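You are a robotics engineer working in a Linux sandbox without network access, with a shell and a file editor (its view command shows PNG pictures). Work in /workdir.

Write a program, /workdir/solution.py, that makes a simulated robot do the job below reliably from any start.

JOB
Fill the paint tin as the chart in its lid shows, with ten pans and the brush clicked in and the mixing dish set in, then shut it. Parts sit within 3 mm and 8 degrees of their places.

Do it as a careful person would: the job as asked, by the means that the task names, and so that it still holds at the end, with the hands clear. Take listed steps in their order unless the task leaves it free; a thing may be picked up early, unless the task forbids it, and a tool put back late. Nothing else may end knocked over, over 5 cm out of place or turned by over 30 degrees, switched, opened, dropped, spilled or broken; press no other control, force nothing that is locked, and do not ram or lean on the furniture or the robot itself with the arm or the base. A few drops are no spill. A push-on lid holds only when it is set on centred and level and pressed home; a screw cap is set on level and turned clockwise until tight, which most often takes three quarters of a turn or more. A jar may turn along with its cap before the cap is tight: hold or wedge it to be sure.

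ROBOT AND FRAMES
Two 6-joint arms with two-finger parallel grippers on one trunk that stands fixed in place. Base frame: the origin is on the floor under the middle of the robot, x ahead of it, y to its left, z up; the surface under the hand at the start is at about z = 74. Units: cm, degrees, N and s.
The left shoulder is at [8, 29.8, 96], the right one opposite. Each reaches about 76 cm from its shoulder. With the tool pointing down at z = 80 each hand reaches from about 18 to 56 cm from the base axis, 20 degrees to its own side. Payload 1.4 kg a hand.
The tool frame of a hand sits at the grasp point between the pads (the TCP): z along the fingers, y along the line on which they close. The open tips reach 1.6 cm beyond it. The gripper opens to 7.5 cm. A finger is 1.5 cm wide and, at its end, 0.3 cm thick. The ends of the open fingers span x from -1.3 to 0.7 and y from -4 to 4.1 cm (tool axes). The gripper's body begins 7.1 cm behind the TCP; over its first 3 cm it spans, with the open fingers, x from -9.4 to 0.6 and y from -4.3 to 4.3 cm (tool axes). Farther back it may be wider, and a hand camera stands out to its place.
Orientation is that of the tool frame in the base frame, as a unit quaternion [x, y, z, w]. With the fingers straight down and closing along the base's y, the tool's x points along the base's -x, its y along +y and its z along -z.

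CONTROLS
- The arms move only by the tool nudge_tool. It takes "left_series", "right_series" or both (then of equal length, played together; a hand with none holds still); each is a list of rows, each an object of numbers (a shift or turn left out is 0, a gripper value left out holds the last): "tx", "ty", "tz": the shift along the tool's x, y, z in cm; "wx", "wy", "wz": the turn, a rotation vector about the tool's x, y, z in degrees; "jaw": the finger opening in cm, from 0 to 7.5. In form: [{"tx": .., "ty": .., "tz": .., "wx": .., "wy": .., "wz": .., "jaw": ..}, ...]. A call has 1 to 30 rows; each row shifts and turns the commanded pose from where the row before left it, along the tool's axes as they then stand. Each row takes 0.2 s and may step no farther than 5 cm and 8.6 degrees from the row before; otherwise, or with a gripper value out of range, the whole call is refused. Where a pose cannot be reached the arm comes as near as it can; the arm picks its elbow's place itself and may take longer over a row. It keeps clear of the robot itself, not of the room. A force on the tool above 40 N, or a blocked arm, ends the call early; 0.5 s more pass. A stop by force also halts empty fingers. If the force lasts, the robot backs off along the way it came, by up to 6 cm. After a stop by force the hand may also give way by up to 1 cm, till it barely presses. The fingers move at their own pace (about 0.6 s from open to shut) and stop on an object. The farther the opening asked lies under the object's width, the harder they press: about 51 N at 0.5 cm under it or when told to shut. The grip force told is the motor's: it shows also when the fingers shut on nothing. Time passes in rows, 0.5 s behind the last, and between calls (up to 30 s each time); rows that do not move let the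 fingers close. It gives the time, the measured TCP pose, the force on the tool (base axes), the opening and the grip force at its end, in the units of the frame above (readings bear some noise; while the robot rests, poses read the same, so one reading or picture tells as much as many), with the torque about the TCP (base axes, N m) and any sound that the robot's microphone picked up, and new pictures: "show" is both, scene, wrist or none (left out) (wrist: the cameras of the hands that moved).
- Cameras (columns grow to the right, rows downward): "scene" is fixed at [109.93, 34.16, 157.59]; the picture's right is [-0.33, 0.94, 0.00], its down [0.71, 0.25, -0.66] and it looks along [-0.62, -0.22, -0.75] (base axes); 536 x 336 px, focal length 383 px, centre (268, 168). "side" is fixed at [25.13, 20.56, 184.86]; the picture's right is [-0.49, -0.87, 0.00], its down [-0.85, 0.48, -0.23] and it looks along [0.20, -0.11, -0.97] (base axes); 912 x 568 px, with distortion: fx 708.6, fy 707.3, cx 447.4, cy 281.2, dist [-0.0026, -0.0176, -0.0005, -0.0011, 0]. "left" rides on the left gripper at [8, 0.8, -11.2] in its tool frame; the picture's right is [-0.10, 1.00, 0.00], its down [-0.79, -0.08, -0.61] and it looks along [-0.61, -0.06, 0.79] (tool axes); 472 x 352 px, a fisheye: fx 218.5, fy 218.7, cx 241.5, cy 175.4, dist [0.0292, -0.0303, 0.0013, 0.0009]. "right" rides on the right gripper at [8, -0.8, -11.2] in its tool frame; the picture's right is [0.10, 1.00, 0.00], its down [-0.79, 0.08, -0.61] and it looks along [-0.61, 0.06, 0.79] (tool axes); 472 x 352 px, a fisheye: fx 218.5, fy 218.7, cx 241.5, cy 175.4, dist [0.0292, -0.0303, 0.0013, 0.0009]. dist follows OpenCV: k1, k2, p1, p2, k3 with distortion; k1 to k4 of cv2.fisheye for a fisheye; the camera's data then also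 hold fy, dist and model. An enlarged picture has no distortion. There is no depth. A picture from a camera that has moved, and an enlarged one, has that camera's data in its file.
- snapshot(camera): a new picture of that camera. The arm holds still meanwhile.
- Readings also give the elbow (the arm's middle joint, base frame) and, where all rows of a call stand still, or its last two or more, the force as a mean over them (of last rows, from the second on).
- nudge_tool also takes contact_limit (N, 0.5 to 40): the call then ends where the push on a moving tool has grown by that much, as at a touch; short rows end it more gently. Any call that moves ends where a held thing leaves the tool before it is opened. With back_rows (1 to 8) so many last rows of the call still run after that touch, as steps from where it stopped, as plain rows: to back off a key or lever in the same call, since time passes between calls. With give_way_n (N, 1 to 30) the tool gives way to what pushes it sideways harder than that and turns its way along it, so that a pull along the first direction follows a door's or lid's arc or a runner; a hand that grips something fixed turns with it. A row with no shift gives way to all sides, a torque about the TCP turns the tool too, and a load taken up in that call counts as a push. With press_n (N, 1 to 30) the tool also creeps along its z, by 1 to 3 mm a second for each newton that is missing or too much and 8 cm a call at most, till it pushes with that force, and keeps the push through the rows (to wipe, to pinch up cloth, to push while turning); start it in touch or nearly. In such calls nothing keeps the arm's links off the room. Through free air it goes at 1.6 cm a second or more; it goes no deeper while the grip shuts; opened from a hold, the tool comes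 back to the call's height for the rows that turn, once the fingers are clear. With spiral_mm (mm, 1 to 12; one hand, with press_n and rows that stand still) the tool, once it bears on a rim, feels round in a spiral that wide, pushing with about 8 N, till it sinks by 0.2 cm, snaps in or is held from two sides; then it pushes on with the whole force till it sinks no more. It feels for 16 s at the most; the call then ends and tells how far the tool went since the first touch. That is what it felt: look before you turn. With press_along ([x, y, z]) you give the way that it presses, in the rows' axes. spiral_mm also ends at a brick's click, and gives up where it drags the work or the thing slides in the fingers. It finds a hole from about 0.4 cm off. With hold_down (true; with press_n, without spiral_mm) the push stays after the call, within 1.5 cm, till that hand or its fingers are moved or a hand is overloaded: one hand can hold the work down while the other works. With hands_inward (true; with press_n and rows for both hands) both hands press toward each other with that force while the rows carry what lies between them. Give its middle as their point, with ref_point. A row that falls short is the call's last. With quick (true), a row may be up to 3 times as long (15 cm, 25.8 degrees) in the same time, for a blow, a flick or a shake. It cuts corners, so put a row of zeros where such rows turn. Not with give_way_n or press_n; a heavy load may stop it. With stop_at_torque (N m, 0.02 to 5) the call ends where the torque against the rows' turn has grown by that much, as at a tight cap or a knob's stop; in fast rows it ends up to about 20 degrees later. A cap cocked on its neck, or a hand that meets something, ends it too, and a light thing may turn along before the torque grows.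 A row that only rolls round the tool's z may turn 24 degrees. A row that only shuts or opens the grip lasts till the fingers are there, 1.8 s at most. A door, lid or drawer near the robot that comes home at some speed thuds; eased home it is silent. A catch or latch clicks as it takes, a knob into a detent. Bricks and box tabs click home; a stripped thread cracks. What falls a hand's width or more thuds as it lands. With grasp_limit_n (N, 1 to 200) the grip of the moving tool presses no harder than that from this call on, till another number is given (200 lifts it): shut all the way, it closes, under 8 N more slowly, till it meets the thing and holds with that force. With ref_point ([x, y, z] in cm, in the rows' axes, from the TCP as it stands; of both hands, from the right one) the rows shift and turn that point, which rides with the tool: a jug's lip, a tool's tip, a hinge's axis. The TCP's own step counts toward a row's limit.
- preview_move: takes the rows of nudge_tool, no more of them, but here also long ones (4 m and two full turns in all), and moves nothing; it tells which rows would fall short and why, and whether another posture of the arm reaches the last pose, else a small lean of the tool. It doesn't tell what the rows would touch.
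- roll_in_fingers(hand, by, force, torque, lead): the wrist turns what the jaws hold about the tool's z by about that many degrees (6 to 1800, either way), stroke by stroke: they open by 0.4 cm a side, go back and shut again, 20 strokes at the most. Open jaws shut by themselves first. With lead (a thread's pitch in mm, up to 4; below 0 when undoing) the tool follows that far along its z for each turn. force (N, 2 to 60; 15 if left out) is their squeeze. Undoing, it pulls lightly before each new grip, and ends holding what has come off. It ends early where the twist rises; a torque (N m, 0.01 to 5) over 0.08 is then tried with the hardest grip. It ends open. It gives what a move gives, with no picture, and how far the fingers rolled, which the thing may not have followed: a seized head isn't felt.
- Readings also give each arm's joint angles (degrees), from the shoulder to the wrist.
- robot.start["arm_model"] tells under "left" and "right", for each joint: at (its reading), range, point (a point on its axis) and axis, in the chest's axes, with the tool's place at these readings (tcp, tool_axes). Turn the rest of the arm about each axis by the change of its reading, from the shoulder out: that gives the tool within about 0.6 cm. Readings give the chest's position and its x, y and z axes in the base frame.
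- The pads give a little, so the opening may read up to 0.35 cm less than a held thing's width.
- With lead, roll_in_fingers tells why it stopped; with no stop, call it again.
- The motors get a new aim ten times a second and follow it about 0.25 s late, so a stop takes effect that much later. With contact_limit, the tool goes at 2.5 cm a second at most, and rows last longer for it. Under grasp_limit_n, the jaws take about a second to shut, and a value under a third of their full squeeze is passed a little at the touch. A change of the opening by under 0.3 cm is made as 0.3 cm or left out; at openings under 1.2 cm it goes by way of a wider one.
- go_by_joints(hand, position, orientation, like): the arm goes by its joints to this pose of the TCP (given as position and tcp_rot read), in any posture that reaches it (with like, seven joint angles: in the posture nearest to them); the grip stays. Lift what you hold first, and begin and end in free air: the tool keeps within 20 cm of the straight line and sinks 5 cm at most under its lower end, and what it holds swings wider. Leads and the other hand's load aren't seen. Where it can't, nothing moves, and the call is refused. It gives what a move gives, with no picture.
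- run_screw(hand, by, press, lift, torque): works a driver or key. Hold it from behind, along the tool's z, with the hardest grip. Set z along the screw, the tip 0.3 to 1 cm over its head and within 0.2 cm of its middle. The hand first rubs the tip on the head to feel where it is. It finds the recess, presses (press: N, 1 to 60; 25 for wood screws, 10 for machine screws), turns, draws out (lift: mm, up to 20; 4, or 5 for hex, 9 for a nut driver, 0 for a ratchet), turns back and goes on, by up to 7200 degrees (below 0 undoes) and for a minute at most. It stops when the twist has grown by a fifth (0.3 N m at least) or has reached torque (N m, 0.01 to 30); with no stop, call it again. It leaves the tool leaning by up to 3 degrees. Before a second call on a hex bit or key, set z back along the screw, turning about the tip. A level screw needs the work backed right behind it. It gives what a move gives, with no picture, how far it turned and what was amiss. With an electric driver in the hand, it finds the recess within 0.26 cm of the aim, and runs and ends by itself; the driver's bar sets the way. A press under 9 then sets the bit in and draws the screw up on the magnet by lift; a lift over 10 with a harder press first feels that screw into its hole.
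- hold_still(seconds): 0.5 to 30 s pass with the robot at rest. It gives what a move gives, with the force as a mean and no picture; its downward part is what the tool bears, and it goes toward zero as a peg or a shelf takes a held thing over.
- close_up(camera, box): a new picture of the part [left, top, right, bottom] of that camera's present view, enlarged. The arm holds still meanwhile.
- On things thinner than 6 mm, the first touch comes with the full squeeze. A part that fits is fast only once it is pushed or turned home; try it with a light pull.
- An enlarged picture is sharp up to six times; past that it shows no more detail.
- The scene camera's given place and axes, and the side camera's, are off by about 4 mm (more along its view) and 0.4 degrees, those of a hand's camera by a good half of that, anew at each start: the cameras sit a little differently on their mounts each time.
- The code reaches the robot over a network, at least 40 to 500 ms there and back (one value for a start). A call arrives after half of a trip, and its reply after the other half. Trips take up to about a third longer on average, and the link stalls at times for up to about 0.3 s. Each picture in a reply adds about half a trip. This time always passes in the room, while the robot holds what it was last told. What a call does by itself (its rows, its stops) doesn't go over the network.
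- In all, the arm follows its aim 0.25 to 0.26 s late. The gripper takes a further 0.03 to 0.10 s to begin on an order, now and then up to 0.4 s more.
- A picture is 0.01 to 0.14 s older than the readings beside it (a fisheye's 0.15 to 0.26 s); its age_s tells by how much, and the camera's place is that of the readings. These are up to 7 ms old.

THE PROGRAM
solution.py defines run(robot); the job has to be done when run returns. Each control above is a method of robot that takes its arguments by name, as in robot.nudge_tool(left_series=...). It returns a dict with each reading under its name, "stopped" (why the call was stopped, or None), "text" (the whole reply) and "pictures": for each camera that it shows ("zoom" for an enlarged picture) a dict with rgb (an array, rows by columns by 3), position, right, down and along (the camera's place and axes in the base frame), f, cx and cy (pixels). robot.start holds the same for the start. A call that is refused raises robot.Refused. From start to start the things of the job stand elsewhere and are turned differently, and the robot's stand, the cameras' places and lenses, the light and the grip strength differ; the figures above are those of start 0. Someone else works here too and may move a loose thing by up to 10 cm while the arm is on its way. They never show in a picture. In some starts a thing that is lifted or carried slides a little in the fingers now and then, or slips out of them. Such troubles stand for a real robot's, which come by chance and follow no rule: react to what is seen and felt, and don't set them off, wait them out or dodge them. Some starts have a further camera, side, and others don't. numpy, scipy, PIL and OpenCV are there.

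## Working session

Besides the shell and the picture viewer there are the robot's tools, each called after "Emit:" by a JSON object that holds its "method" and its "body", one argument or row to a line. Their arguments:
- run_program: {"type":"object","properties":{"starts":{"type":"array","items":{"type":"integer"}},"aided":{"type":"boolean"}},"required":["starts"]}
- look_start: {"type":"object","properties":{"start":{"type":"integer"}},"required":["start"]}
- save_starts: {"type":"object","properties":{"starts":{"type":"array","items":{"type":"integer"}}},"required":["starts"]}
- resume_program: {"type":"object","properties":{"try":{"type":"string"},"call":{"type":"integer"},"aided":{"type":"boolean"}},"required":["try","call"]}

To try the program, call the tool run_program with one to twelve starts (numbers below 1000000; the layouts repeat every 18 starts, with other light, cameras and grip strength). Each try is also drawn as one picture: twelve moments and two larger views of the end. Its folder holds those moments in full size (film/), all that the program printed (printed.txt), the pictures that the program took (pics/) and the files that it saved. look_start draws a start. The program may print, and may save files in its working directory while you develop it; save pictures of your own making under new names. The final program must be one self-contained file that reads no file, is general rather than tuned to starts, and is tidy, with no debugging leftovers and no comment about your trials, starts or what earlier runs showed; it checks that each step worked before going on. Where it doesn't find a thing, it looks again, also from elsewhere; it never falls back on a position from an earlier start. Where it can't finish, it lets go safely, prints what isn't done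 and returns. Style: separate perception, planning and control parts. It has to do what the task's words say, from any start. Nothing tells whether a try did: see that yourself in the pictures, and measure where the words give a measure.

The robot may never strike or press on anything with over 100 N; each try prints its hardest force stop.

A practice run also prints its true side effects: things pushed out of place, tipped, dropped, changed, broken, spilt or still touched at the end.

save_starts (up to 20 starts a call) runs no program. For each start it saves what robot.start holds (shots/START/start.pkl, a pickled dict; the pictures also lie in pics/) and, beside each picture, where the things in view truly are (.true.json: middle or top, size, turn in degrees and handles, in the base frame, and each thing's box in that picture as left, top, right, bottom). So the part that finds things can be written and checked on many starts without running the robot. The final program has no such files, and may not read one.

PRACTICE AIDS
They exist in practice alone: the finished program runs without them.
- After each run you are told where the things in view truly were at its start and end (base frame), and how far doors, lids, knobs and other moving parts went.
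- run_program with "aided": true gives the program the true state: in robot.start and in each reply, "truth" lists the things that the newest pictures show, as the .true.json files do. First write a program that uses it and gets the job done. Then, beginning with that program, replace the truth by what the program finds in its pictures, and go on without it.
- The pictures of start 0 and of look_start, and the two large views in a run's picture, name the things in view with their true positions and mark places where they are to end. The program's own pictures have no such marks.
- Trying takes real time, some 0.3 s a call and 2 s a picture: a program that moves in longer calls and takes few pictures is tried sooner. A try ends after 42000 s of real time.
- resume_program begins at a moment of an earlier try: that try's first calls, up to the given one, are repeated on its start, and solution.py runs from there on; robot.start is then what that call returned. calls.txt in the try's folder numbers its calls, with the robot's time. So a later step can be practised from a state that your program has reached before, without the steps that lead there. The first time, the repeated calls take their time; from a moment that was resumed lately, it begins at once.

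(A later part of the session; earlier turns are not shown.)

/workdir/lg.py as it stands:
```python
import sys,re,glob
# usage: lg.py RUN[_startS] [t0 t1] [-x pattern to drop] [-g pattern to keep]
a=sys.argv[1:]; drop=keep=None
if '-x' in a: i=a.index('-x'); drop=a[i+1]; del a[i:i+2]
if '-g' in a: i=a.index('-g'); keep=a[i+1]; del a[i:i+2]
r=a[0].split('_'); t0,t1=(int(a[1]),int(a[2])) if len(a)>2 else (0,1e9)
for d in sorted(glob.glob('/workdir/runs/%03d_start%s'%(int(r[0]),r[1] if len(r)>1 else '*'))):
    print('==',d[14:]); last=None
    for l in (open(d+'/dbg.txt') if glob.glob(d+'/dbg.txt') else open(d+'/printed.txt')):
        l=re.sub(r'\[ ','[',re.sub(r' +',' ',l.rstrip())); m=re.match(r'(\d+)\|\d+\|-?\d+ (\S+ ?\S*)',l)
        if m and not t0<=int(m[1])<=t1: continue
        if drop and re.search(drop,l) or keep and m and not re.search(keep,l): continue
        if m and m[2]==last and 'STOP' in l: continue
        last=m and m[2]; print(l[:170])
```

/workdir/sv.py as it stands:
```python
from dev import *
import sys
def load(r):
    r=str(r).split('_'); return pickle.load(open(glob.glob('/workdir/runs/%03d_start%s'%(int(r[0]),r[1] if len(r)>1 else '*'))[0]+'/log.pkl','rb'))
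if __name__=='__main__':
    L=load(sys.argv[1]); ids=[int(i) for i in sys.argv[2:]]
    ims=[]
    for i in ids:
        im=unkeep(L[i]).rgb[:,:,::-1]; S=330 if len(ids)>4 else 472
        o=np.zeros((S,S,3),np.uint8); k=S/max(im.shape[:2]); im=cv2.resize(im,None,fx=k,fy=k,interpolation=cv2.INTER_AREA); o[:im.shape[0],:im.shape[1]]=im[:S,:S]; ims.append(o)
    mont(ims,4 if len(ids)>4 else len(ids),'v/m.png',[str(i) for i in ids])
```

Emit:
{"method": "run_program", "body": {
  "starts": [90,92,93,94,95,96,97,98,99,101,102,103],
  "aided": true
}}

```text
start 90: the program ran to its end; ended at 1335 s after 764 calls; force stops 0; side effects: none; picture: runs/058_start90/film.png
truly, at the start (base frame, cm): paint tin middle [43.9, 14.4, 75.4], turned 58.0 degrees; mixing dish middle [66.7, 15.8, 75.3], turned 32.0 degrees; yellow paint pan middle [64.1, 32.8, 75.3], turned -132.0 degrees; orange paint pan middle [58.9, -4.4, 75.3], turned -87.0 degrees; red paint pan middle [46.6, 38.3, 75.3], turned 85.0 degrees; pink paint pan middle [42.0, -15.2, 75.3], turned -122.0 degrees; purple paint pan middle [51.5, 34.2, 75.3], turned 49.0 degrees; blue paint pan middle [49.7, -8.4, 75.3], turned 43.0 degrees; teal paint pan middle [53.6, -26.2, 75.3], turned 0.0 degrees; green paint pan middle [69.0, 25.7, 75.3], turned -161.0 degrees; brown paint pan middle [66.6, 1.7, 75.3], turned -122.0 degrees; black paint pan middle [50.1, 48.4, 75.3], turned 54.0 degrees; pocket brush middle [64.2, 45.2, 75.8], turned -90.0 degrees; white paint pan middle [48.6, -19.8, 75.3], turned -91.0 degrees; paint tin lid middle [33.9, 20.7, 75.4], turned to 180.0 degrees (shut 0.0, open 180.0)
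truly, at the end (base frame, cm): paint tin middle [43.3, 14.2, 75.4], turned 55.0 degrees; mixing dish middle [46.6, 18.9, 75.7], turned -125.0 degrees; yellow paint pan middle [37.2, 10.2, 75.7], turned -125.0 degrees; orange paint pan middle [38.4, 12.0, 75.7], turned -125.0 degrees; red paint pan middle [39.7, 13.8, 75.7], turned -125.0 degrees; pink paint pan middle [41.0, 15.6, 75.7], turned -125.0 degrees; purple paint pan middle [42.2, 17.4, 75.7], turned 55.0 degrees; blue paint pan middle [41.6, 7.1, 75.7], turned 55.0 degrees; teal paint pan middle [42.8, 8.9, 75.7], turned 55.0 degrees; green paint pan middle [44.1, 10.7, 75.7], turned -125.0 degrees; brown paint pan middle [45.4, 12.5, 75.7], turned 55.0 degrees; black paint pan middle [46.6, 14.3, 75.7], turned 55.0 degrees; pocket brush middle [42.0, 12.3, 75.9], turned 55.0 degrees; grey paint pan middle [56.1, 33.3, 75.3], turned -80.0 degrees; white paint pan middle [48.6, -19.8, 75.3], turned -91.0 degrees; paint tin lid middle [43.3, 14.2, 76.8], turned to -0.0 degrees (shut 0.0, open 180.0)
truly, parts that move: paint tin lid turns from 0 (shut) to 180 (open) degrees: 180 at the start, -0 to 180 on the way, -0 at the end
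The tin is filled and shut.

start 92: the program ran to its end; ended at 1184 s after 684 calls; force stops 0; side effects: none; picture: runs/058_start92/film.png
truly, at the start (base frame, cm): paint tin middle [44.2, 6.5, 75.4], turned 2.0 degrees; mixing dish middle [56.0, 47.8, 75.3], turned -77.0 degrees; yellow paint pan middle [54.5, 38.7, 75.3], turned 71.0 degrees; orange paint pan middle [60.4, -17.0, 75.3], turned -104.0 degrees; red paint pan middle [62.7, 24.0, 75.3], turned 17.0 degrees; pink paint pan middle [35.4, -10.7, 74.5], turned 15.0 degrees; purple paint pan middle [39.6, 38.0, 74.9], turned -145.0 degrees; blue paint pan middle [46.2, -30.2, 75.3], turned 160.0 degrees; teal paint pan middle [57.3, -9.6, 75.3], turned -16.0 degrees; green paint pan middle [68.7, 11.0, 75.3], turned -17.0 degrees; brown paint pan middle [53.5, -34.0, 75.3], turned 166.0 degrees; black paint pan middle [47.3, 42.9, 75.3], turned -114.0 degrees; pocket brush middle [64.2, 40.2, 75.8], turned -90.0 degrees; white paint pan middle [48.6, -24.8, 75.3], turned -91.0 degrees
truly, at the end (base frame, cm): paint tin middle [44.2, 6.5, 75.4], turned 2.0 degrees; mixing dish middle [50.0, 6.7, 75.7], turned -179.0 degrees; yellow paint pan middle [37.3, 9.0, 75.7], turned 2.0 degrees; orange paint pan middle [39.5, 9.1, 75.7], turned -178.0 degrees; red paint pan middle [41.7, 9.1, 75.7], turned 2.0 degrees; pink paint pan middle [43.9, 9.2, 75.7], turned 2.0 degrees; purple paint pan middle [46.1, 9.3, 75.7], turned -179.0 degrees; blue paint pan middle [37.5, 3.6, 75.7], turned -178.0 degrees; teal paint pan middle [39.7, 3.7, 75.7], turned 2.0 degrees; green paint pan middle [41.9, 3.7, 75.7], turned 2.0 degrees; brown paint pan middle [44.1, 3.8, 75.7],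 turned -179.0 degrees; black paint pan middle [46.3, 3.9, 75.7], turned -178.0 degrees; pocket brush middle [41.7, 6.4, 75.8], turned 2.0 degrees; white paint pan middle [48.6, -24.8, 75.3], turned -91.0 degrees; grey paint pan middle [56.1, 28.3, 75.3], turned -79.0 degrees
truly, parts that move: paint tin lid turns from 0 (shut) to 180 (open) degrees: 180 at the start, -0 to 180 on the way, -0 at the end
The tin is filled and shut.

start 93: the program ran to its end; ended at 1143 s after 851 calls; force stops 0; side effects: none; picture: runs/058_start93/film.png
truly, at the start (base frame, cm): paint tin middle [41.1, 19.2, 75.4], turned -133.0 degrees; mixing dish middle [57.8, 46.3, 75.3], turned -148.0 degrees; yellow paint pan middle [48.9, 52.1, 75.3], turned -2.0 degrees; orange paint pan middle [53.2, -21.2, 75.3], turned -132.0 degrees; red paint pan middle [62.5, 21.8, 75.3], turned -78.0 degrees; pink paint pan middle [40.7, -8.1, 75.2], turned 141.0 degrees; purple paint pan middle [62.0, 27.3, 75.3], turned -163.0 degrees; blue paint pan middle [46.0, -4.0, 75.3], turned 126.0 degrees; teal paint pan middle [61.8, -19.7, 75.3], turned -134.0 degrees; green paint pan middle [50.8, 42.5, 75.3], turned 55.0 degrees; brown paint pan middle [62.0, -9.6, 75.3], turned 105.0 degrees; black paint pan middle [45.0, 45.8, 75.3], turned 76.0 degrees; pocket brush middle [64.2, 50.2, 75.8], turned -90.0 degrees; white paint pan middle [48.6, -14.8, 75.3], turned -91.0 degrees
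truly, at the end (base frame, cm): paint tin middle [41.4, 18.8, 75.4], turned -133.0 degrees; mixing dish middle [37.2, 14.7, 75.9], turned 47.0 degrees; yellow paint pan middle [48.0, 21.9, 75.7], turned 47.0 degrees; orange paint pan middle [46.5, 20.3, 75.7], turned 47.0 degrees; red paint pan middle [45.0, 18.7, 75.7], turned -133.0 degrees; pink paint pan middle [43.5, 17.1, 75.7], turned -134.0 degrees; purple paint pan middle [42.0, 15.5, 75.7], turned -133.0 degrees; blue paint pan middle [44.0, 25.6, 75.7], turned -133.0 degrees; teal paint pan middle [42.5, 24.0, 75.7], turned -132.0 degrees; green paint pan middle [41.0, 22.4, 75.7], turned 47.0 degrees; brown paint pan middle [39.5, 20.8, 75.7], turned -133.0 degrees; black paint pan middle [38.0, 19.2, 75.7], turned 48.0 degrees; pocket brush middle [43.1, 20.6, 75.8], turned -133.0 degrees; paint tin lid middle [41.4, 18.8, 76.8], turned to 0.2 degrees (shut 0.0, open 180.0); grey paint pan middle [56.1, 38.3, 75.3], turned -80.0 degrees
truly, parts that move: paint tin lid turns from 0 (shut) to 180 (open) degrees: 180 at the start, 0.2 to 180 on the way, 0.2 at the end
The tin is filled and shut.

start 94: the program ran to its end; ended at 1225 s after 878 calls; force stops 0; side effects: none; picture: runs/058_start94/film.png
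truly, at the start (base frame, cm): paint tin middle [51.7, 12.9, 75.4], turned -170.0 degrees; mixing dish middle [62.6, 27.9, 75.3], turned -6.0 degrees; yellow paint pan middle [52.7, 42.9, 75.3], turned -101.0 degrees; orange paint pan middle [55.9, -31.4, 75.3], turned -120.0 degrees; red paint pan middle [66.7, 17.4, 75.3], turned 180.0 degrees; pink paint pan middle [43.0, -8.6, 75.3], turned -30.0 degrees; purple paint pan middle [42.7, 41.7, 75.3], turned 143.0 degrees; blue paint pan middle [39.7, -14.1, 75.3], turned -53.0 degrees; teal paint pan middle [66.0, -13.3, 75.3], turned 157.0 degrees; green paint pan middle [46.9, 44.3, 75.3], turned 10.0 degrees; brown paint pan middle [57.3, -8.0, 75.3], turned -87.0 degrees; black paint pan middle [59.7, 50.1, 75.3], turned -30.0 degrees; pocket brush middle [63.1, 42.1, 75.8], turned -90.0 degrees; white paint pan middle [47.1, -22.8, 75.3], turned -92.0 degrees; grey paint pan middle [54.9, 30.2, 75.3], turned -80.0 degrees; grey work mat middle [54.7, 6.9, 74.4], turned -90.0 degrees
truly, at the end (base frame, cm): paint tin middle [52.9, 12.2, 75.4], turned -170.0 degrees; mixing dish middle [47.1, 11.2, 75.7], turned 10.0 degrees; yellow paint pan middle [60.0, 10.7, 75.7], turned -170.0 degrees; orange paint pan middle [57.9, 10.3, 75.7], turned 10.0 degrees; red paint pan middle [55.7, 9.9, 75.7], turned -170.0 degrees; pink paint pan middle [53.5, 9.6, 75.7], turned 10.0 degrees; purple paint pan middle [51.4, 9.2, 75.7], turned -170.0 degrees; blue paint pan middle [59.1, 16.0, 75.7], turned 10.0 degrees; teal paint pan middle [57.0, 15.6, 75.7], turned -170.0 degrees; green paint pan middle [54.8, 15.3, 75.7], turned 10.0 degrees; brown paint pan middle [52.6, 14.9, 75.7], turned 10.0 degrees; black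 paint pan middle [50.5, 14.5, 75.7], turned 10.0 degrees; pocket brush middle [55.4, 12.6, 75.8], turned -171.0 degrees; white paint pan middle [47.1, -22.8, 75.3], turned -92.0 degrees; grey paint pan middle [55.0, 30.2, 75.3], turned -80.0 degrees
truly, parts that move: paint tin lid turns from 0 (shut) to 180 (open) degrees: 180 at the start, -0 to 180 on the way, -0 at the end
The tin is filled and shut.

start 95: the program ran to its end; ended at 919 s after 692 calls; force stops 0; side effects: none; picture: runs/058_start95/film.png
truly, at the start (base frame, cm): paint tin middle [39.6, 10.4, 75.4], turned -171.0 degrees; mixing dish middle [56.0, 48.1, 75.3], turned 96.0 degrees; yellow paint pan middle [58.2, 42.7, 75.3], turned 145.0 degrees; orange paint pan middle [60.0, -0.2, 75.3], turned 130.0 degrees; red paint pan middle [55.8, 32.6, 75.3], turned -98.0 degrees; pink paint pan middle [47.7, -31.9, 75.3], turned 121.0 degrees; purple paint pan middle [48.4, 42.5, 75.3], turned -23.0 degrees; blue paint pan middle [41.2, -11.1, 75.3], turned 148.0 degrees; teal paint pan middle [61.7, -7.8, 75.3], turned -93.0 degrees; green paint pan middle [47.6, 34.2, 75.3], turned -1.0 degrees; brown paint pan middle [56.9, -23.1, 75.3], turned -47.0 degrees; black paint pan middle [42.2, 38.3, 75.3], turned 57.0 degrees; pocket brush middle [63.7, 39.8, 75.8], turned -91.0 degrees; white paint pan middle [46.5, -24.7, 75.3], turned -93.0 degrees; paint tin lid middle [41.5, -1.2, 75.4], turned to 180.0 degrees (shut 0.0, open 180.0)
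truly, at the end (base frame, cm): paint tin middle [42.7, 10.0, 75.4], turned 159.0 degrees; mixing dish middle [37.3, 12.1, 75.7], turned -21.0 degrees; yellow paint pan middle [48.1, 5.1, 75.7], turned 159.0 degrees; orange paint pan middle [46.0, 5.9, 75.7], turned 159.0 degrees; red paint pan middle [44.0, 6.6, 75.7], turned -21.0 degrees; pink paint pan middle [41.9, 7.4, 75.7], turned 159.0 degrees; purple paint pan middle [39.9, 8.2, 75.7], turned -21.0 degrees; blue paint pan middle [50.0, 10.1, 75.7], turned 159.0 degrees; teal paint pan middle [48.0, 10.9, 75.7], turned -21.0 degrees; green paint pan middle [45.9, 11.7, 75.7], turned -21.0 degrees; brown paint pan middle [43.8, 12.5, 75.7], turned -21.0 degrees; black paint pan middle [41.8, 13.3, 75.7], turned -21.0 degrees; pocket brush middle [45.0, 9.1, 75.9], turned 159.0 degrees; white paint pan middle [46.5, -24.7, 75.3], turned -93.0 degrees; grey paint pan middle [55.3, 28.1, 75.3], turned -81.0 degrees
truly, parts that move: paint tin lid turns from 0 (shut) to 180 (open) degrees: 180 at the start, -0 to 180 on the way, -0 at the end
The tin is filled and shut.

start 96: the program ran to its end; ended at 964 s after 652 calls; force stops 0; side effects: none; picture: runs/058_start96/film.png
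truly, at the start (base frame, cm): paint tin middle [41.7, 12.4, 75.4], turned 14.0 degrees; mixing dish middle [48.9, 41.6, 75.3], turned 166.0 degrees; yellow paint pan middle [54.5, 19.4, 75.3], turned 2.0 degrees; orange paint pan middle [65.3, -13.6, 75.3], turned 83.0 degrees; red paint pan middle [41.2, 37.5, 75.3], turned -143.0 degrees; pink paint pan middle [40.3, -11.6, 75.0], turned 88.0 degrees; purple paint pan middle [58.5, 45.0, 75.3], turned 22.0 degrees; blue paint pan middle [45.1, -16.8, 75.3], turned 72.0 degrees; teal paint pan middle [61.0, -4.9, 75.3], turned -119.0 degrees; green paint pan middle [58.8, 21.8, 75.3], turned 62.0 degrees; brown paint pan middle [61.0, -30.0, 75.3], turned -21.0 degrees; black paint pan middle [58.0, 32.9, 75.3], turned -164.0 degrees; pocket brush middle [64.2, 40.2, 75.8], turned -90.0 degrees; paint tin lid middle [38.9, 23.9, 75.4], turned to 180.0 degrees (shut 0.0, open 180.0); grey paint pan middle [56.1, 28.3, 75.3], turned -80.0 degrees; grey work mat middle [56.0, 5.0, 74.4], turned -90.0 degrees
truly, at the end (base frame, cm): paint tin middle [41.7, 11.7, 75.4], turned 12.0 degrees; mixing dish middle [47.3, 12.9, 75.7], turned 12.0 degrees; yellow paint pan middle [34.5, 12.9, 75.7], turned 12.0 degrees; orange paint pan middle [36.6, 13.4, 75.7], turned 13.0 degrees; pink paint pan middle [40.9, 14.3, 75.7], turned -168.0 degrees; purple paint pan middle [43.1, 14.8, 75.7], turned 13.0 degrees; blue paint pan middle [35.6, 7.6, 75.7], turned 13.0 degrees; teal paint pan middle [37.8, 8.1, 75.7], turned -168.0 degrees; green paint pan middle [39.9, 8.6, 75.7], turned -167.0 degrees; brown paint pan middle [42.1, 9.0, 75.7], turned 12.0 degrees; black paint pan middle [44.2, 9.5, 75.7], turned -168.0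 degrees; pocket brush middle [39.2, 11.2, 75.8], turned 12.0 degrees; white paint pan middle [48.6, -24.8, 75.3], turned -91.0 degrees; grey paint pan middle [56.1, 28.3, 75.3], turned -79.0 degrees; paint tin lid middle [41.7, 11.7, 76.8], turned to -0.0 degrees (shut 0.0, open 180.0)
truly, parts that move: paint tin lid turns from 0 (shut) to 180 (open) degrees: 180 at the start, -0 to 180 on the way, -0 at the end
The tin is filled and shut.

start 97: the program ran to its end; ended at 1473 s after 849 calls; force stops 0; side effects: none; picture: runs/058_start97/film.png
truly, at the start (base frame, cm): paint tin middle [44.6, 6.8, 75.4], turned 87.0 degrees; mixing dish middle [47.6, 36.9, 75.3], turned 76.0 degrees; yellow paint pan middle [55.2, 45.5, 75.3], turned 109.0 degrees; orange paint pan middle [56.2, 6.8, 75.3], turned 87.0 degrees; red paint pan middle [68.0, 29.8, 75.3], turned 138.0 degrees; pink paint pan middle [47.1, -16.5, 75.3], turned 165.0 degrees; purple paint pan middle [61.2, 13.1, 75.3], turned -87.0 degrees; blue paint pan middle [43.6, -9.8, 75.3], turned -171.0 degrees; teal paint pan middle [55.1, -10.5, 75.3], turned -89.0 degrees; green paint pan middle [55.0, 22.4, 75.3], turned -168.0 degrees; brown paint pan middle [58.3, -6.4, 75.3], turned 35.0 degrees; black paint pan middle [40.2, 39.1, 74.9], turned 6.0 degrees; pocket brush middle [64.2, 40.2, 75.8], turned -90.0 degrees; paint tin lid middle [32.8, 7.4, 75.4], turned to 180.0 degrees (shut 0.0, open 180.0); white paint pan middle [48.6, -24.8, 75.3], turned -91.0 degrees; grey paint pan middle [56.1, 28.3, 75.3], turned -80.0 degrees
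truly, at the end (base frame, cm): paint tin middle [46.5, 9.8, 75.4], turned 63.0 degrees; mixing dish middle [49.0, 14.9, 75.7], turned 63.0 degrees; yellow paint pan middle [41.0, 4.9, 75.7], turned 64.0 degrees; orange paint pan middle [42.0, 6.9, 75.7], turned 63.0 degrees; red paint pan middle [43.0, 8.9, 75.7], turned 64.0 degrees; pink paint pan middle [44.0, 10.8, 75.7], turned -117.0 degrees; purple paint pan middle [44.9, 12.8, 75.7], turned -116.0 degrees; blue paint pan middle [45.8, 2.5, 75.7], turned -116.0 degrees; teal paint pan middle [46.8, 4.5, 75.7], turned -116.0 degrees; green paint pan middle [47.8, 6.4, 75.7], turned 64.0 degrees; brown paint pan middle [48.8, 8.4, 75.7], turned 64.0 degrees; pocket brush middle [45.3, 7.6, 75.9], turned 63.0 degrees; white paint pan middle [48.6, -24.8, 75.3], turned -91.0 degrees; grey paint pan middle [56.1, 28.3, 75.3], turned -80.0 degrees
truly, parts that move: paint tin lid turns from 0 (shut) to 180 (open) degrees: 180 at the start, -0 to 180 on the way, -0 at the end
The tin is filled and shut.

start 98: the program ran to its end; ended at 2000 s after 1228 calls; force stops 0; side effects: none; picture: runs/058_start98/film.png
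truly, at the start (base frame, cm): paint tin middle [47.2, 9.3, 75.6], turned 94.0 degrees; mixing dish middle [71.5, 24.3, 75.3], turned 48.0 degrees; yellow paint pan middle [54.5, 23.8, 75.3], turned 27.0 degrees; orange paint pan middle [71.5, -10.5, 75.3], turned 134.0 degrees; red paint pan middle [56.8, 37.0, 75.3], turned 145.0 degrees; pink paint pan middle [48.1, -15.5, 75.3], turned 79.0 degrees; purple paint pan middle [51.6, 39.5, 75.3], turned 9.0 degrees; blue paint pan middle [49.4, -25.8, 75.3], turned 110.0 degrees; teal paint pan middle [58.1, -23.7, 75.3], turned -142.0 degrees; green paint pan middle [44.8, 35.9, 74.9], turned 164.0 degrees; brown paint pan middle [65.1, -26.2, 75.3], turned -118.0 degrees; black paint pan middle [64.1, 33.3, 75.3], turned -163.0 degrees; pocket brush middle [69.2, 35.2, 75.8], turned -90.0 degrees; white paint pan middle [53.6, -29.8, 75.3], turned -91.0 degrees; paint tin lid middle [35.5, 8.5, 74.7], turned to 178.7 degrees (shut 0.0, open 180.0); grey paint pan middle [61.1, 23.3, 75.3], turned -80.0 degrees
truly, at the end (base frame, cm): paint tin middle [51.5, 8.2, 75.4], turned 65.0 degrees; mixing dish middle [53.9, 13.5, 75.7], turned -115.0 degrees; yellow paint pan middle [46.2, 3.1, 75.7], turned -114.0 degrees; orange paint pan middle [47.1, 5.1, 75.7], turned -116.0 degrees; red paint pan middle [48.0, 7.1, 75.7], turned 66.0 degrees; pink paint pan middle [49.0, 9.1, 75.7], turned -116.0 degrees; purple paint pan middle [49.9, 11.1, 75.7], turned -114.0 degrees; blue paint pan middle [51.1, 0.9, 75.7], turned -115.0 degrees; teal paint pan middle [52.0, 2.9, 75.7], turned 65.0 degrees; green paint pan middle [53.0, 4.9, 75.7], turned 65.0 degrees; brown paint pan middle [53.9, 6.8, 75.7], turned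 66.0 degrees; black paint pan middle [54.8, 8.8, 75.7], turned 64.0 degrees; pocket brush middle [50.4, 5.8, 75.9], turned 65.0 degrees; white paint pan middle [53.6, -29.8, 75.3], turned -91.0 degrees
truly, parts that move: paint tin lid turns from 0 (shut) to 180 (open) degrees: 178.7 at the start, -0 to 180 on the way, -0 at the end
The tin is filled and shut.

start 99: the program ran to its end; ended at 1223 s after 709 calls; force stops 0; side effects: none; picture: runs/058_start99/film.png
truly, at the start (base frame, cm): paint tin middle [52.9, 8.9, 75.4], turned 91.0 degrees; mixing dish middle [39.7, 35.2, 75.3], turned 6.0 degrees; yellow paint pan middle [64.1, 15.9, 75.3], turned -16.0 degrees; orange paint pan middle [60.0, -9.3, 75.3], turned 17.0 degrees; red paint pan middle [51.3, 40.2, 75.3], turned -154.0 degrees; pink paint pan middle [42.1, -5.8, 75.3], turned 121.0 degrees; purple paint pan middle [53.2, 45.4, 75.3], turned 10.0 degrees; blue paint pan middle [42.6, -20.1, 75.3], turned -93.0 degrees; teal paint pan middle [59.7, -28.4, 75.3], turned 67.0 degrees; green paint pan middle [58.3, 20.8, 75.3], turned 96.0 degrees; brown paint pan middle [62.5, -22.9, 75.3], turned 54.0 degrees; black paint pan middle [66.3, 32.8, 75.3], turned -140.0 degrees; pocket brush middle [62.7, 41.8, 75.8], turned -89.0 degrees; white paint pan middle [48.3, -23.4, 75.3], turned -90.0 degrees; paint tin lid middle [41.1, 8.7, 75.4], turned to 180.0 degrees (shut 0.0, open 180.0); grey paint pan middle [54.8, 29.8, 75.3], turned -79.0 degrees
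truly, at the end (base frame, cm): paint tin middle [51.3, 6.9, 75.4], turned 35.0 degrees; yellow paint pan middle [44.2, 5.3, 75.7], turned -145.0 degrees; orange paint pan middle [46.0, 6.5, 75.7], turned 33.0 degrees; red paint pan middle [47.8, 7.8, 75.7], turned 34.0 degrees; pink paint pan middle [49.6, 9.0, 75.7], turned 34.0 degrees; purple paint pan middle [51.4, 10.3, 75.7], turned -145.0 degrees; blue paint pan middle [47.3, 0.8, 75.7], turned 34.0 degrees; teal paint pan middle [49.1, 2.1, 75.7], turned -145.0 degrees; green paint pan middle [50.9, 3.3, 75.7], turned 34.0 degrees; brown paint pan middle [52.7, 4.6, 75.7], turned 34.0 degrees; black paint pan middle [54.5, 5.8, 75.7], turned 34.0 degrees; pocket brush middle [49.3, 5.5, 75.8], turned 34.0 degrees; white paint pan middle [48.3, -23.4, 75.3], turned -90.0 degrees; grey paint pan middle [54.8, 29.8, 75.3], turned -79.0 degrees; brush rest middle [62.6, 42.7, 75.4], turned -89.0 degrees
truly, parts that move: paint tin lid turns from 0 (shut) to 180 (open) degrees: 180 at the start, -0 to 180 on the way, -0 at the end
The tin is filled and shut.

start 101: the program ran to its end; ended at 1047 s after 743 calls; force stops 0; side effects: none; picture: runs/058_start101/film.png
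truly, at the start (base frame, cm): paint tin middle [39.3, -6.7, 75.3], turned -5.0 degrees; mixing dish middle [55.2, 42.6, 75.3], turned -125.0 degrees; yellow paint pan middle [68.2, 17.0, 75.3], turned -134.0 degrees; orange paint pan middle [63.9, -5.1, 75.3], turned 69.0 degrees; red paint pan middle [51.0, 34.1, 75.3], turned 153.0 degrees; pink paint pan middle [42.2, -22.9, 75.3], turned -99.0 degrees; purple paint pan middle [55.2, 5.3, 75.3], turned -78.0 degrees; blue paint pan middle [50.7, -34.7, 75.3], turned 169.0 degrees; teal paint pan middle [62.6, -28.5, 75.3], turned -4.0 degrees; green paint pan middle [40.5, 26.7, 75.1], turned 28.0 degrees; brown paint pan middle [60.6, -37.5, 75.3], turned 64.0 degrees; black paint pan middle [64.0, 7.6, 75.3], turned -80.0 degrees; pocket brush middle [64.2, 35.2, 75.8], turned -90.0 degrees; paint tin lid middle [40.3, 5.1, 75.4], turned to 180.0 degrees (shut 0.0, open 180.0); grey paint pan middle [56.1, 23.3, 75.3], turned -80.0 degrees; white paint pan middle [48.6, -29.8, 75.3], turned -91.0 degrees
truly, at the end (base frame, cm): paint tin middle [38.9, -10.7, 75.3], turned -3.0 degrees; mixing dish middle [44.6, -11.0, 76.0], turned 177.0 degrees; yellow paint pan middle [32.3, -7.6, 75.1], turned 176.0 degrees; orange paint pan middle [34.4, -7.7, 75.2], turned -3.0 degrees; red paint pan middle [36.6, -7.9, 75.4], turned 177.0 degrees; pink paint pan middle [38.8, -8.0, 75.6], turned -3.0 degrees; purple paint pan middle [41.0, -8.1, 75.7], turned -3.0 degrees; blue paint pan middle [31.9, -13.0, 75.1], turned 177.0 degrees; teal paint pan middle [34.1, -13.1, 75.2], turned 177.0 degrees; green paint pan middle [36.3, -13.2, 75.4], turned -4.0 degrees; brown paint pan middle [38.5, -13.4, 75.5],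 turned 177.0 degrees; black paint pan middle [40.7, -13.5, 75.7], turned 176.0 degrees; pocket brush middle [36.4, -10.5, 75.5], turned -4.0 degrees; white paint pan middle [48.6, -29.8, 75.3], turned -91.0 degrees; paint tin lid middle [38.8, -10.7, 76.6], turned to -0.0 degrees (shut 0.0, open 180.0)
truly, parts that move: paint tin lid turns from 0 (shut) to 180 (open) degrees: 180 at the start, -0 to 180 on the way, -0 at the end
The tin is filled and shut.

start 102: the program ran to its end; ended at 1573 s after 994 calls; force stops 0; side effects: none; picture: runs/058_start102/film.png
truly, at the start (base frame, cm): paint tin middle [44.2, 9.9, 75.4], turned 94.0 degrees; mixing dish middle [54.0, 27.9, 75.3], turned -92.0 degrees; yellow paint pan middle [38.4, 37.8, 74.9], turned 147.0 degrees; orange paint pan middle [58.0, -8.5, 75.3], turned 102.0 degrees; red paint pan middle [55.5, 45.5, 75.3], turned -122.0 degrees; pink paint pan middle [52.0, -7.9, 75.3], turned 104.0 degrees; purple paint pan middle [49.3, 50.1, 75.3], turned -152.0 degrees; blue paint pan middle [42.2, -4.8, 75.3], turned 29.0 degrees; teal paint pan middle [62.4, -24.3, 75.3], turned 129.0 degrees; green paint pan middle [44.2, 30.5, 75.3], turned 67.0 degrees; brown paint pan middle [66.9, -7.1, 75.3], turned 31.0 degrees; black paint pan middle [46.9, 25.7, 75.3], turned 26.0 degrees; pocket brush middle [62.9, 44.7, 75.8], turned -89.0 degrees; white paint pan middle [48.0, -20.4, 75.3], turned -91.0 degrees; paint tin lid middle [32.4, 9.1, 75.4], turned to 180.0 degrees (shut 0.0, open 180.0); grey paint pan middle [55.0, 32.7, 75.3], turned -79.0 degrees
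truly, at the end (base frame, cm): paint tin middle [48.0, 10.5, 75.4], turned 68.0 degrees; mixing dish middle [50.2, 15.9, 75.7], turned -112.0 degrees; orange paint pan middle [43.7, 7.3, 75.7], turned -112.0 degrees; red paint pan middle [44.6, 9.3, 75.7], turned 68.0 degrees; pink paint pan middle [45.4, 11.4, 75.7], turned 68.0 degrees; purple paint pan middle [46.2, 13.4, 75.7], turned 68.0 degrees; blue paint pan middle [47.9, 3.2, 75.7], turned 68.0 degrees; teal paint pan middle [48.7, 5.3, 75.7], turned -113.0 degrees; green paint pan middle [49.6, 7.3, 75.7], turned -112.0 degrees; brown paint pan middle [50.4, 9.3, 75.7], turned -112.0 degrees; black paint pan middle [51.2, 11.4, 75.7], turned -112.0 degrees; pocket brush middle [47.0, 8.1, 75.9], turned 68.0 degrees; grey paint pan middle [55.0, 32.7, 75.3], turned -79.0 degrees; white paint pan middle [48.0, -20.4, 75.3], turned -91.0 degrees; brush rest middle [62.6, 45.5, 75.4], turned -89.0 degrees
truly, parts that move: paint tin lid turns from 0 (shut) to 180 (open) degrees: 180 at the start, -0 to 180 on the way, -0 at the end
The tin is filled and shut.

start 103: the program ran to its end; ended at 1683 s after 964 calls; force stops 0; side effects: none; picture: runs/058_start103/film.png
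truly, at the start (base frame, cm): paint tin middle [47.7, 9.2, 75.4], turned 93.0 degrees; mixing dish middle [66.7, 27.6, 75.3], turned 25.0 degrees; yellow paint pan middle [40.3, 34.4, 75.1], turned -100.0 degrees; orange paint pan middle [61.5, -9.8, 75.3], turned 103.0 degrees; red paint pan middle [54.2, 46.9, 75.3], turned 59.0 degrees; pink paint pan middle [42.4, -25.3, 75.3], turned -165.0 degrees; purple paint pan middle [49.7, 33.7, 75.3], turned -18.0 degrees; blue paint pan middle [41.2, -13.8, 75.3], turned -56.0 degrees; teal paint pan middle [65.9, 2.4, 75.3], turned -179.0 degrees; green paint pan middle [57.3, 39.2, 75.3], turned -39.0 degrees; brown paint pan middle [64.1, -17.1, 75.3], turned -167.0 degrees; black paint pan middle [49.0, 43.6, 75.3], turned 3.0 degrees; pocket brush middle [64.0, 40.9, 75.8], turned -91.0 degrees; white paint pan middle [47.7, -23.9, 75.3], turned -92.0 degrees; grey paint pan middle [55.8, 29.1, 75.3], turned -80.0 degrees; brush rest middle [64.1, 41.7, 75.4], turned -91.0 degrees
truly, at the end (base frame, cm): paint tin middle [49.7, 13.5, 75.4], turned 145.0 degrees; mixing dish middle [44.9, 16.8, 75.7], turned 146.0 degrees; yellow paint pan middle [53.8, 7.4, 75.7], turned 145.0 degrees; orange paint pan middle [52.0, 8.7, 75.7], turned 145.0 degrees; red paint pan middle [50.2, 9.9, 75.7], turned -35.0 degrees; pink paint pan middle [48.4, 11.2, 75.7], turned 146.0 degrees; purple paint pan middle [46.5, 12.4, 75.7], turned -35.0 degrees; blue paint pan middle [56.9, 11.9, 75.7], turned -34.0 degrees; teal paint pan middle [55.0, 13.1, 75.7], turned 146.0 degrees; green paint pan middle [53.2, 14.4, 75.7], turned -35.0 degrees; brown paint pan middle [51.4, 15.6, 75.7], turned 146.0 degrees; black paint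 pan middle [49.6, 16.9, 75.7], turned -34.0 degrees; pocket brush middle [51.8, 12.1, 75.8], turned 146.0 degrees; white paint pan middle [47.7, -23.9, 75.3], turned -92.0 degrees; grey paint pan middle [55.8, 29.1, 75.3], turned -80.0 degrees
truly, parts that move: paint tin lid turns from 0 (shut) to 180 (open) degrees: 180 at the start, -0 to 180 on the way, -0 at the end
The tin is filled and shut.
```

```bash
cd /workdir; python3 sm.py 058; python3 lg.py 58_93 -g 'dish|CHECK' | tail; grep -h "seated dish" runs/05[4578]_*/dbg.txt | awk '{$1="";print}' | cut -c1-80 | head -0
```

```text
058_start101 | yel@174 .D..s ora@258 .D.s red@302 .s pin@351 .s pur@406 .s blu@455 .s tea@541 .D.s gre@597 .s bro@697 .D.s bla@816 .D.s dis@876 .s bru@940 .s open@954 [drag@957] lid=87.50 standing@1006R down@1024 down@1042p | The tin is filled and shut.
058_start102 | yel@184 .sss ora@292 .D.s? red@356 .s pin@496 .D.s pur@561 .s blu@645 .s tea@715 .s gre@785 .s bro@911 .D.s bla@977 .s dis@1030 .s bru@1184 .sssss?! bru@1438 ....s open@1449 [drag@1452] lid=89.10 standing@1529 down@1548 down@1568p | The tin is filled and shut.
058_start103 | ora@169 .D.s red@246 .s yel@420 ..sspBpB! yel@505 .s pin@638 .D.s pur@699 .s tea@819 ..D.s gre@897 .s blu@1049 .D.sp bro@1244 ..D.ss bla@1300 .s dis@1420 .D.s bru@1544 .sss open@1559 [drag@1564] lid=79.50 standing@1637RRR down@1657 down@1677p | The tin is filled and shut.
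058_start90 | yel@152 .sp ora@311 .D.s red@420 .sp pin@471 .s pur@543 .s blu@606 .s tea@671 .s gre@784 .sp bro@924 .D.s bla@996 .s dis@1116 .D.s bru@1222 .s open@1236 lid=99.60 standing@1285 down@1306 down@1330p | The tin is filled and shut.
058_start92 | yel@154 .sp ora@275 .sp red@339 .s pin@397 .s pur@450 .s blu@555 .sp tea@672 .sp gre@786 .D.s bro@843 .s bla@932 .s dis@988 .s bru@1077 .s open@1092 lid=97.80 standing@1133R down@1154 down@1178p | The tin is filled and shut.
058_start93 | [53 MISSING (brush) ([ 0.99 -0.12 -0.  ] 66.39)] pur@106 .s pin@161 .s red@248 .D.s ora@405 .D.sp yel@454 .s bla@521 .sp bro@655 .D.sp gre@705 .s tea@866 .D.sssp blu@914 .s dis@956 .s dis@1000 .s bru@1057 .s open@1066 lid=96.70 standing@1107 down@1124 down@1139p | The tin is filled and shut.
058_start94 | pur@106 .s pin@184 .s red@258 .s ora@386 .D.s yel@472 .ss bla@524 .s bro@651 .D.s gre@705 .s tea@831 .D.s blu@930 .ssss dis@1026 .D.s bru@1149 .ssss open@1157 lid=83.80 standing@1184R down@1202 down@1220p | The tin is filled and shut.
058_start95 | pur@120 .sp pin@203 .ss red@252 .s ora@295 .s yel@358 .s bla@418 .sp bro@508 .sss? gre@558 .s tea@662 .D.s blu@708 .s [757 FORCE] dis@758 .sF bru@822 .s open@829 [drag@832] lid=95.20 standing@878 down@895 down@914p | The tin is filled and shut.
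058_start96 | yel@128 .sp ora@272 .D.sp red@315 .s pin@359 .s pur@411 .s blu@457 .s tea@497 .s gre@581 .s bro@656 .s bla@722 .s dis@775 .s bru@881 .s open@890 lid=88.40 standing@920RR down@938 down@960p | The tin is filled and shut.
058_start97 | [79 MISSING (black) ([1.   0.03 0.  ] 71.52)] yel@153 .s ora@232 .s red@353 .D.s pin@437 .s pur@549 .D.s blu@623 .s tea@690 .s gre@832 .sspBp bro@898 .s bla@1105 .s dis@1146 .s bru@1247 .s?! bru@1324 .s open@1340 [drag@1345] lid=89.00 standing@1417 down@1439 down@1467p | The tin is filled and shut.
058_start98 | [68 MISSING (brush) ([1.   0.03 0.  ] 83.34)] ora@206 .D.sp yel@301 .ssp red@365 .ss pin@536 .D.ssp pur@600 .ss tea@751 .D.sp blu@844 .sBp gre@971 .D.sp bro@1171 .D.D.sp bla@1269 .sp dis@1390 ...D.s bru@1603 .sspBpBpB! bru@1861 ...ss open@1874 [drag@1878] lid=90.00 standing@1951 down@1972 down@1994p | The tin is filled and shut.
058_start99 | yel@123 .s ora@191 .s red@254 .s pin@304 .s pur@371 .s blu@537 .D.sss tea@713 .D.sss gre@773 .s bro@877 .D.s bla@954 .s dis@1007 .s bru@1071 .s open@1086 [drag@1091] lid=99.20 standing@1174 down@1196 down@1217p | The tin is filled and shut.
918|675|203 hover dish ((dish 0.99) (brush 0.96) (grey 0.91)) [0.28 0.8 0.48 0.05 -0.72 -0.07]
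956|703|213 seated dish (0.85 [-0.09 0.09 0.04 -1.41 4.62 -0.51])
956|703|213 DONE dish True False
956|703|213 PART dish 1 dish [36.55 14.21 76.15]
960|706|214 hover dish ((dish 0.94) (black 0.84) (brown 0.73) (red 0.69) (pink 0.65) (blank 0.75)) [-0.21 0.54 -0.49 -1.24 -2.13 179.03]
963|710|216 hover dish ((dish 0.91) (black 0.80) (brown 0.74) (purple 0.67) (pink 0.63) (red 0.62)) [0.05 -0.13 0.14 -0.29 -0.01 -0.72]
1000|742|229 seated dish (0.82 [0.01 -0.07 0.11 -2. -0.19 0.12])
1000|742|229 DONE dish True True
1063|793|248 seated dish (0.90 [0.01 -0.19 0.06 -1.75 0.07 -0.01])
1063|800|255 CHECK ()
```

```bash
cd /workdir && python3 lg.py 58_93 925 1003 | cut -c1-140; for d in runs/05[4578]_*; do echo -n "${d:5} "; grep "seated dish" $d/dbg.txt | sed 's/.*seated dish//' | tr -s ' ' | tr '\n' ' ' | cut -c1-170; echo; done; python3 sv.py 58_93 213 229 248
```

```text
== 058_start93
929|681|205 take (0.76 1.27 [0.01 0. 0.16 0.29 -0.15 0.15])
930|682|205 gripped 2.91 52.70
942|688|206 see tin (1.00 97 [0.69 -0.74 -0.65 -1.09 -0.32 0.82] [0.31])
944|689|206 line up 0.48
944|690|207 held (0.55 [-0.02 0.03 -0. 0.66 0.04 0.08])
944|691|208 see tin (1.00 139 [-0.15 -0.13 -0.17 -0.07 -0.19 0.21] [0.13])
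947|692|208 line up 0.03
947|693|209 held (0.59 [0. 0. -0. 0.47 0.02 -0.05])
947|694|210 see tin (1.00 117 [-0.04 -0.01 -0.01 0.04 0.14 0.05] [0.16])
949|696|211 see tin (0.98 112 [-0.04 -0.05 -0.03 -0.02 0.24 0.03] [0.15])
949|696|211 sunk 0.01 0.16 [-3.7 2.5 3.5] False
951|697|211 press 6 [-3.5 1.3 4.9] False
956|702|212 see tin (1.00 145 [0.29 0. 0.25 -0.31 -0.33 -0.16] [0.25])
956|703|213 seated dish (0.85 [-0.09 0.09 0.04 -1.41 4.62 -0.51])
956|703|213 DONE dish True False
956|703|213 PART dish 1 dish [36.55 14.21 76.15]
960|706|214 hover dish ((dish 0.94) (black 0.84) (brown 0.73) (red 0.69) (pink 0.65) (blank 0.75)) [-0.21 0.54 -0.49 -1.24 -2.13 179.03]
960|707|215 see tin (1.00 165 [-0.17 0.53 -0.07 0.85 -0.55 -0.6 ] [0.09])
960|707|215 plan 10.39 18 0.00 3.00 True
963|710|216 hover dish ((dish 0.91) (black 0.80) (brown 0.74) (purple 0.67) (pink 0.63) (red 0.62)) [0.05 -0.13 0.14 -0.29 -0.01 -0.72]
963|711|217 see tin (1.00 209 [-0.05 0.17 0.13 0.11 0.03 -0.67] [0.18])
963|711|217 plan 10.07 18 0.00 3.00 True
967|713|218 take (0.65 9.59 [-0.39 -0.29 -1.08 0.03 0.41 -0.42])
972|716|219 take (0.65 0.31 [-0.04 0.05 -0.03 -0.3 0.01 0.01])
973|717|219 gripped 2.89 53.10
973|718|220 see tin (0.94 125 [-0.17 0.02 -0.1 0.34 0.75 0.06] [0.19])
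975|720|221 see tin (0.99 168 [0.07 -0.07 0.18 -0.35 -0.67 -0.19] [0.22])
975|720|221 pull 1.50 1.24
980|725|222 see tin (1.00 181 [0.3 0.06 -0.12 -0.22 0.06 -0.08] [0.22])
983|726|222 line up 0.22
983|727|223 held (0.48 [-0. -0.05 0. -0.5 -0.11 0.42])
983|728|224 see tin (0.99 180 [-0.23 -0.09 -0.03 0.06 -0.14 0.16] [0.19])
986|729|224 line up 0.12
988|730|224 line up 0.16
990|731|224 line up 0.06
990|732|225 held (0.45 [0.01 -0.02 0. -0.44 -0.13 0.04])
990|733|226 see tin (0.99 172 [-0.04 -0.05 -0.01 0.05 -0.08 0.01] [0.15])
993|735|227 see tin (1.00 128 [0.04 0.01 -0.04 0.98 1.09 0.04] [0.17])
993|735|227 sunk 0.08 0.05 [-3.4 0.9 2.2] False
995|736|227 press 6 [-2.8 1.1 5.1] False
1000|741|228 see tin (1.00 237 [0.31 -0.02 0.18 -1.32 -1.11 -0.23] [0.14])
1000|742|229 seated dish (0.82 [0.01 -0.07 0.11 -2. -0.19 0.12])
1000|742|229 DONE dish True True
1000|742|229 PART brush 0 brush [64.33 50.66 76.81]
054_start38  (0.77 [ 0.08 -0.07 0.08 -0.57 -0.32 -0.01])  (0.77 [ 0.11 -0.12 0.09 -1.37 -0.4 -0.14])  (0.80 [ 0.13 -0.04 0.08 0.34 0.08 0.04]) 

054_start40  (0.74 [ 0.03 -0.03 0.08 -0.32 -0.44 0.05])  (0.81 [ 0.04 -0.08 0.08 -0.05 -0.74 0.08]) 

054_start42  (0.87 [ 0.04 -0.02 0.04 0.05 -0.21 0.05])  (0.83 [-0.04 0.03 0.08 0.65 0.84 0.26]) 

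054_start43  (0.96 [-0.05 -0.07 0.04 0.25 -0.44 -0.18])  (0.91 [-0.01 0.01 0.08 0.47 -0.14 -0.24]) 

054_start48  (0.94 [-0. -0.09 0.03 0.09 0.03 -0.03])  (0.90 [ 0.08 0.03 0.08 0.52 -0. -0.06]) 

054_start50  (0.91 [-0.04 0.03 0.04 0.43 0.1 -0.13])  (0.92 [-0.02 -0. 0.1 -0.41 0.14 -0.2 ])  (0.85 [ 0.04 0.03 0.07 0.65 -0.53 -0.35]) 

054_start51  (0.93 [-0.03 0.01 0.04 -0.23 -0.08 0.03])  (0.95 [-0.03 0.02 0.02 -0.12 0.75 0.06])  (0.81 [-0.11 -0.06 0.07 -0.18 0.79 -0.4 ]) 

054_start52  (0.96 [ 0.18 0.16 0.03 0.37 -0.6 0.12])  (0.92 [-0.05 0.1 0. -0.16 -0.57 0.15])  (0.57 [-0.07 -0.01 0.07 -0.45 -0.58 -0.41]) 

054_start53  (0.92 [ 0.11 0.09 0.03 0.29 -0.39 0.06])  (0.93 [ 0.08 0.14 0.02 0.22 -0.5 0.03])  (0.80 [-0.02 -0.07 0.07 -0.39 1.71 -0.41]) 

054_start55  (0.83 [ 0.21 -0.15 0.05 -0.04 -0.47 -0.02])  (0.72 [ 0.24 -0.08 0.08 -0.49 -1.64 0.02])  (0.62 [ 0.05 0.04 0.08 -0.02 1.25 0.03]) 

054_start57  (0.73 [ 0.05 -0.03 0.05 -1.11 -0.79 -0.06])  (0.67 [ 0.03 -0.08 0.06 -0.3 -0.62 -0.07])  (0.68 [ 0.07 -0.13 0.06 -0.66 -0.52 -0.13]) 

054_start62  (0.87 [ 0.07 0.04 0.03 0.24 -0.81 0.02])  (0.81 [-0.02 0.05 0.05 0.06 -0.65 0. ])  (0.84 [ 0.08 0.13 0.07 1.39 -1.35 -0.11]) 

055_start63  (0.95 [ 0.08 -0.08 0.05 0.16 -0.46 0.31])  (0.92 [ 0.05 0.02 0.07 0.48 -0.85 0.11]) 

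055_start64  (0.96 [ 0.07 0.02 0.02 0.12 -0.55 0.15])  (0.86 [ 0.1 0.08 0.04 0.67 -0.48 0.11]) 

055_start65  (0.90 [-0.01 0.02 0.09 -0.4 0.14 0.06])  (0.78 [-0.29 -0.01 0.07 -1.36 3.47 -0.66]) 

055_start67  (0.90 [-0.04 -0.08 0.02 0.34 -0.95 0.13])  (0.82 [-0. -0. 0.07 0.72 -0.45 0.1 ]) 

055_start72  (0.86 [ 0.09 -0.07 0.03 -0.09 -0.21 0.08])  (0.82 [0.07 0.07 0.08 0.73 1.08 0.23]) 

055_start73  (0.88 [ 0.07 0.03 0.08 0.3 -0.22 -0.01])  (0.41 [0.03 0.07 0.08 0.36 0.79 0.08]) 

055_start74  (0.76 [-0.01 -0.03 0.08 -0.82 -0.03 -0.07])  (0.79 [-0.04 0.03 0.08 0.52 0.31 0.15]) 

055_start76  (0.67 [-0.04 0.01 0.06 -0.58 -0.62 0.11])  (0.85 [ 0.01 -0.11 0.08 -0.59 -1.98 0.27]) 

055_start77  (0.87 [-0.09 0.12 0.02 0.2 -0.26 0.04])  (0.84 [-0.06 -0.01 0.08 -0.44 -1.14 0.14]) 

055_start78  (0.88 [ 0. -0.03 0.04 0.09 -0.05 -0.21])  (0.79 [-0.11 0.03 0.08 0.75 0.81 0.1 ]) 

055_start79  (0.89 [-0.01 -0.07 0.05 0.12 0.01 0.01])  (0.94 [0.03 0.03 0.08 0.37 0.07 0.08]) 

055_start80  (0.90 [-0.04 -0.06 0.04 0.13 -0. -0.28])  (0.87 [ 0.02 0.02 0.08 0.84 -0.03 -0.3 ]) 

057_start109  (0.68 [ 0.09 -0.03 0.06 0.19 0.01 0.01])  (0.85 [0.03 0.05 0.07 0.81 1.9 0.28]) 

057_start79  (0.92 [ 0.04 -0.05 0.04 0.16 -0.29 -0.07])  (0.96 [ 0.08 0.02 0.08 0.35 -0. -0.02]) 

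057_start81  (0.96 [ 0.07 -0.05 0.03 0.04 -0.47 0.08])  (0.92 [ 0.1 0.05 0.07 0.54 -0.12 -0.03]) 

057_start82  (0.96 [ 0.04 -0.1 0.02 0.05 -0.09 -0.35])  (0.93 [ 0.08 0.03 0.04 0.23 -0.58 -0.31]) 

057_start83  (0.80 [-0.02 0. 0.07 -0.21 -0.03 0.12])  (0.78 [-0.33 0.02 0.07 -1.1 2.57 -1.12]) 

057_start84  (0.94 [ 0.04 -0.01 0.01 0.14 -0.26 0.13])  (0.87 [ 0.1 0.07 0.07 0.76 -0.46 0.01]) 

057_start85  (0.96 [ 0.03 -0.03 0.03 0.29 -0.88 0.5 ])  (0.87 [ 0.04 0.02 0.08 0.57 -0.27 0.42]) 

057_start86  (0.93 [0.05 0.01 0.02 0.13 0.08 0.01])  (0.87 [ 0.1 0.04 0.07 0.74 -0.49 -0.12]) 

057_start87  (0.93 [ 0.01 0.08 0.01 0.07 0.24 -0.01])  (0.87 [-0.11 -0.06 0.07 -0.1 0.33 -0.28]) 

057_start88  (0.92 [-0.02 -0.03 0.02 0.04 -0.12 0.23])  (0.59 [-0.12 -0.1 0.07 -0.43 0.3 -0.39]) 

057_start89  (0.89 [ 0.05 -0.05 0.01 0.25 -0.07 0.07])  (0.81 [-0.06 -0.09 0.07 -0.5 2.14 -0.36]) 

057_start91  (0.87 [ 0.04 -0.01 0.03 0.16 -0.79 0.12])  (0.87 [0.01 0.06 0.07 0.49 1.85 0.15]) 

058_start101  (0.88 [ 0.08 -0.06 0.05 -0.27 -0.26 0.17])  (0.79 [-0.23 0.04 0.07 -1.06 2.97 -1.1 ]) 

058_start102  (0.91 [ 0.02 -0.05 0.01 0.22 -0.4 0.29])  (0.91 [0.04 0.04 0.07 0.54 0. 0.06]) 

058_start103  (0.92 [ 0.04 0.03 0.03 0.21 -0.8 0.01])  (0.92 [ 0.05 0.06 0.07 0.66 -0.16 -0.08]) 

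058_start90  (0.83 [ 0.04 0.01 0.02 0.07 -0.54 -0.05])  (0.77 [ 0.02 0.05 0.07 0.58 1.38 -0.01]) 

058_start92  (0.74 [-0.02 0.01 0.09 -0.57 -0.1 -0.17])  (0.87 [-0.05 0.05 0.07 0.71 0.61 0.11]) 

058_start93  (0.85 [-0.09 0.09 0.04 -1.41 4.62 -0.51])  (0.82 [ 0.01 -0.07 0.11 -2. -0.19 0.12])  (0.90 [ 0.01 -0.19 0.06 -1.75 0.07 -0.01]) 

058_start94  (0.70 [-0.07 0.03 0.06 -0.4 -0.54 -0.11])  (0.87 [ 0.01 -0.07 0.08 -0.36 -1.58 0.03]) 

058_start95  (0.86 [-0.13 0.18 0.03 0.11 0.25 0.14])  (0.85 [-0.02 0.03 0.07 -1.11 -1.44 0.3 ]) 

058_start96  (0.86 [ 0.06 -0.12 0.05 -0.06 -0.41 0.06])  (0.81 [-0.02 -0.06 0.08 0.54 0.84 0.29]) 

058_start97  (0.94 [-0.03 0.02 0.03 0.2 -0.27 0.06])  (0.93 [-0.03 0.03 0.07 0.6 -0.12 -0.07]) 

058_start98  (0.88 [ 0.05 -0. 0.02 0.28 -0.52 -0.06])  (0.94 [ 0.05 0.04 0.07 0.67 -0.17 -0.08]) 

058_start99  (0.96 [-0.03 -0.05 0.05 0.21 -0.61 0. ])  (0.91 [-0. -0.02 0.07 0.38 -0.18 -0.06]) 
```

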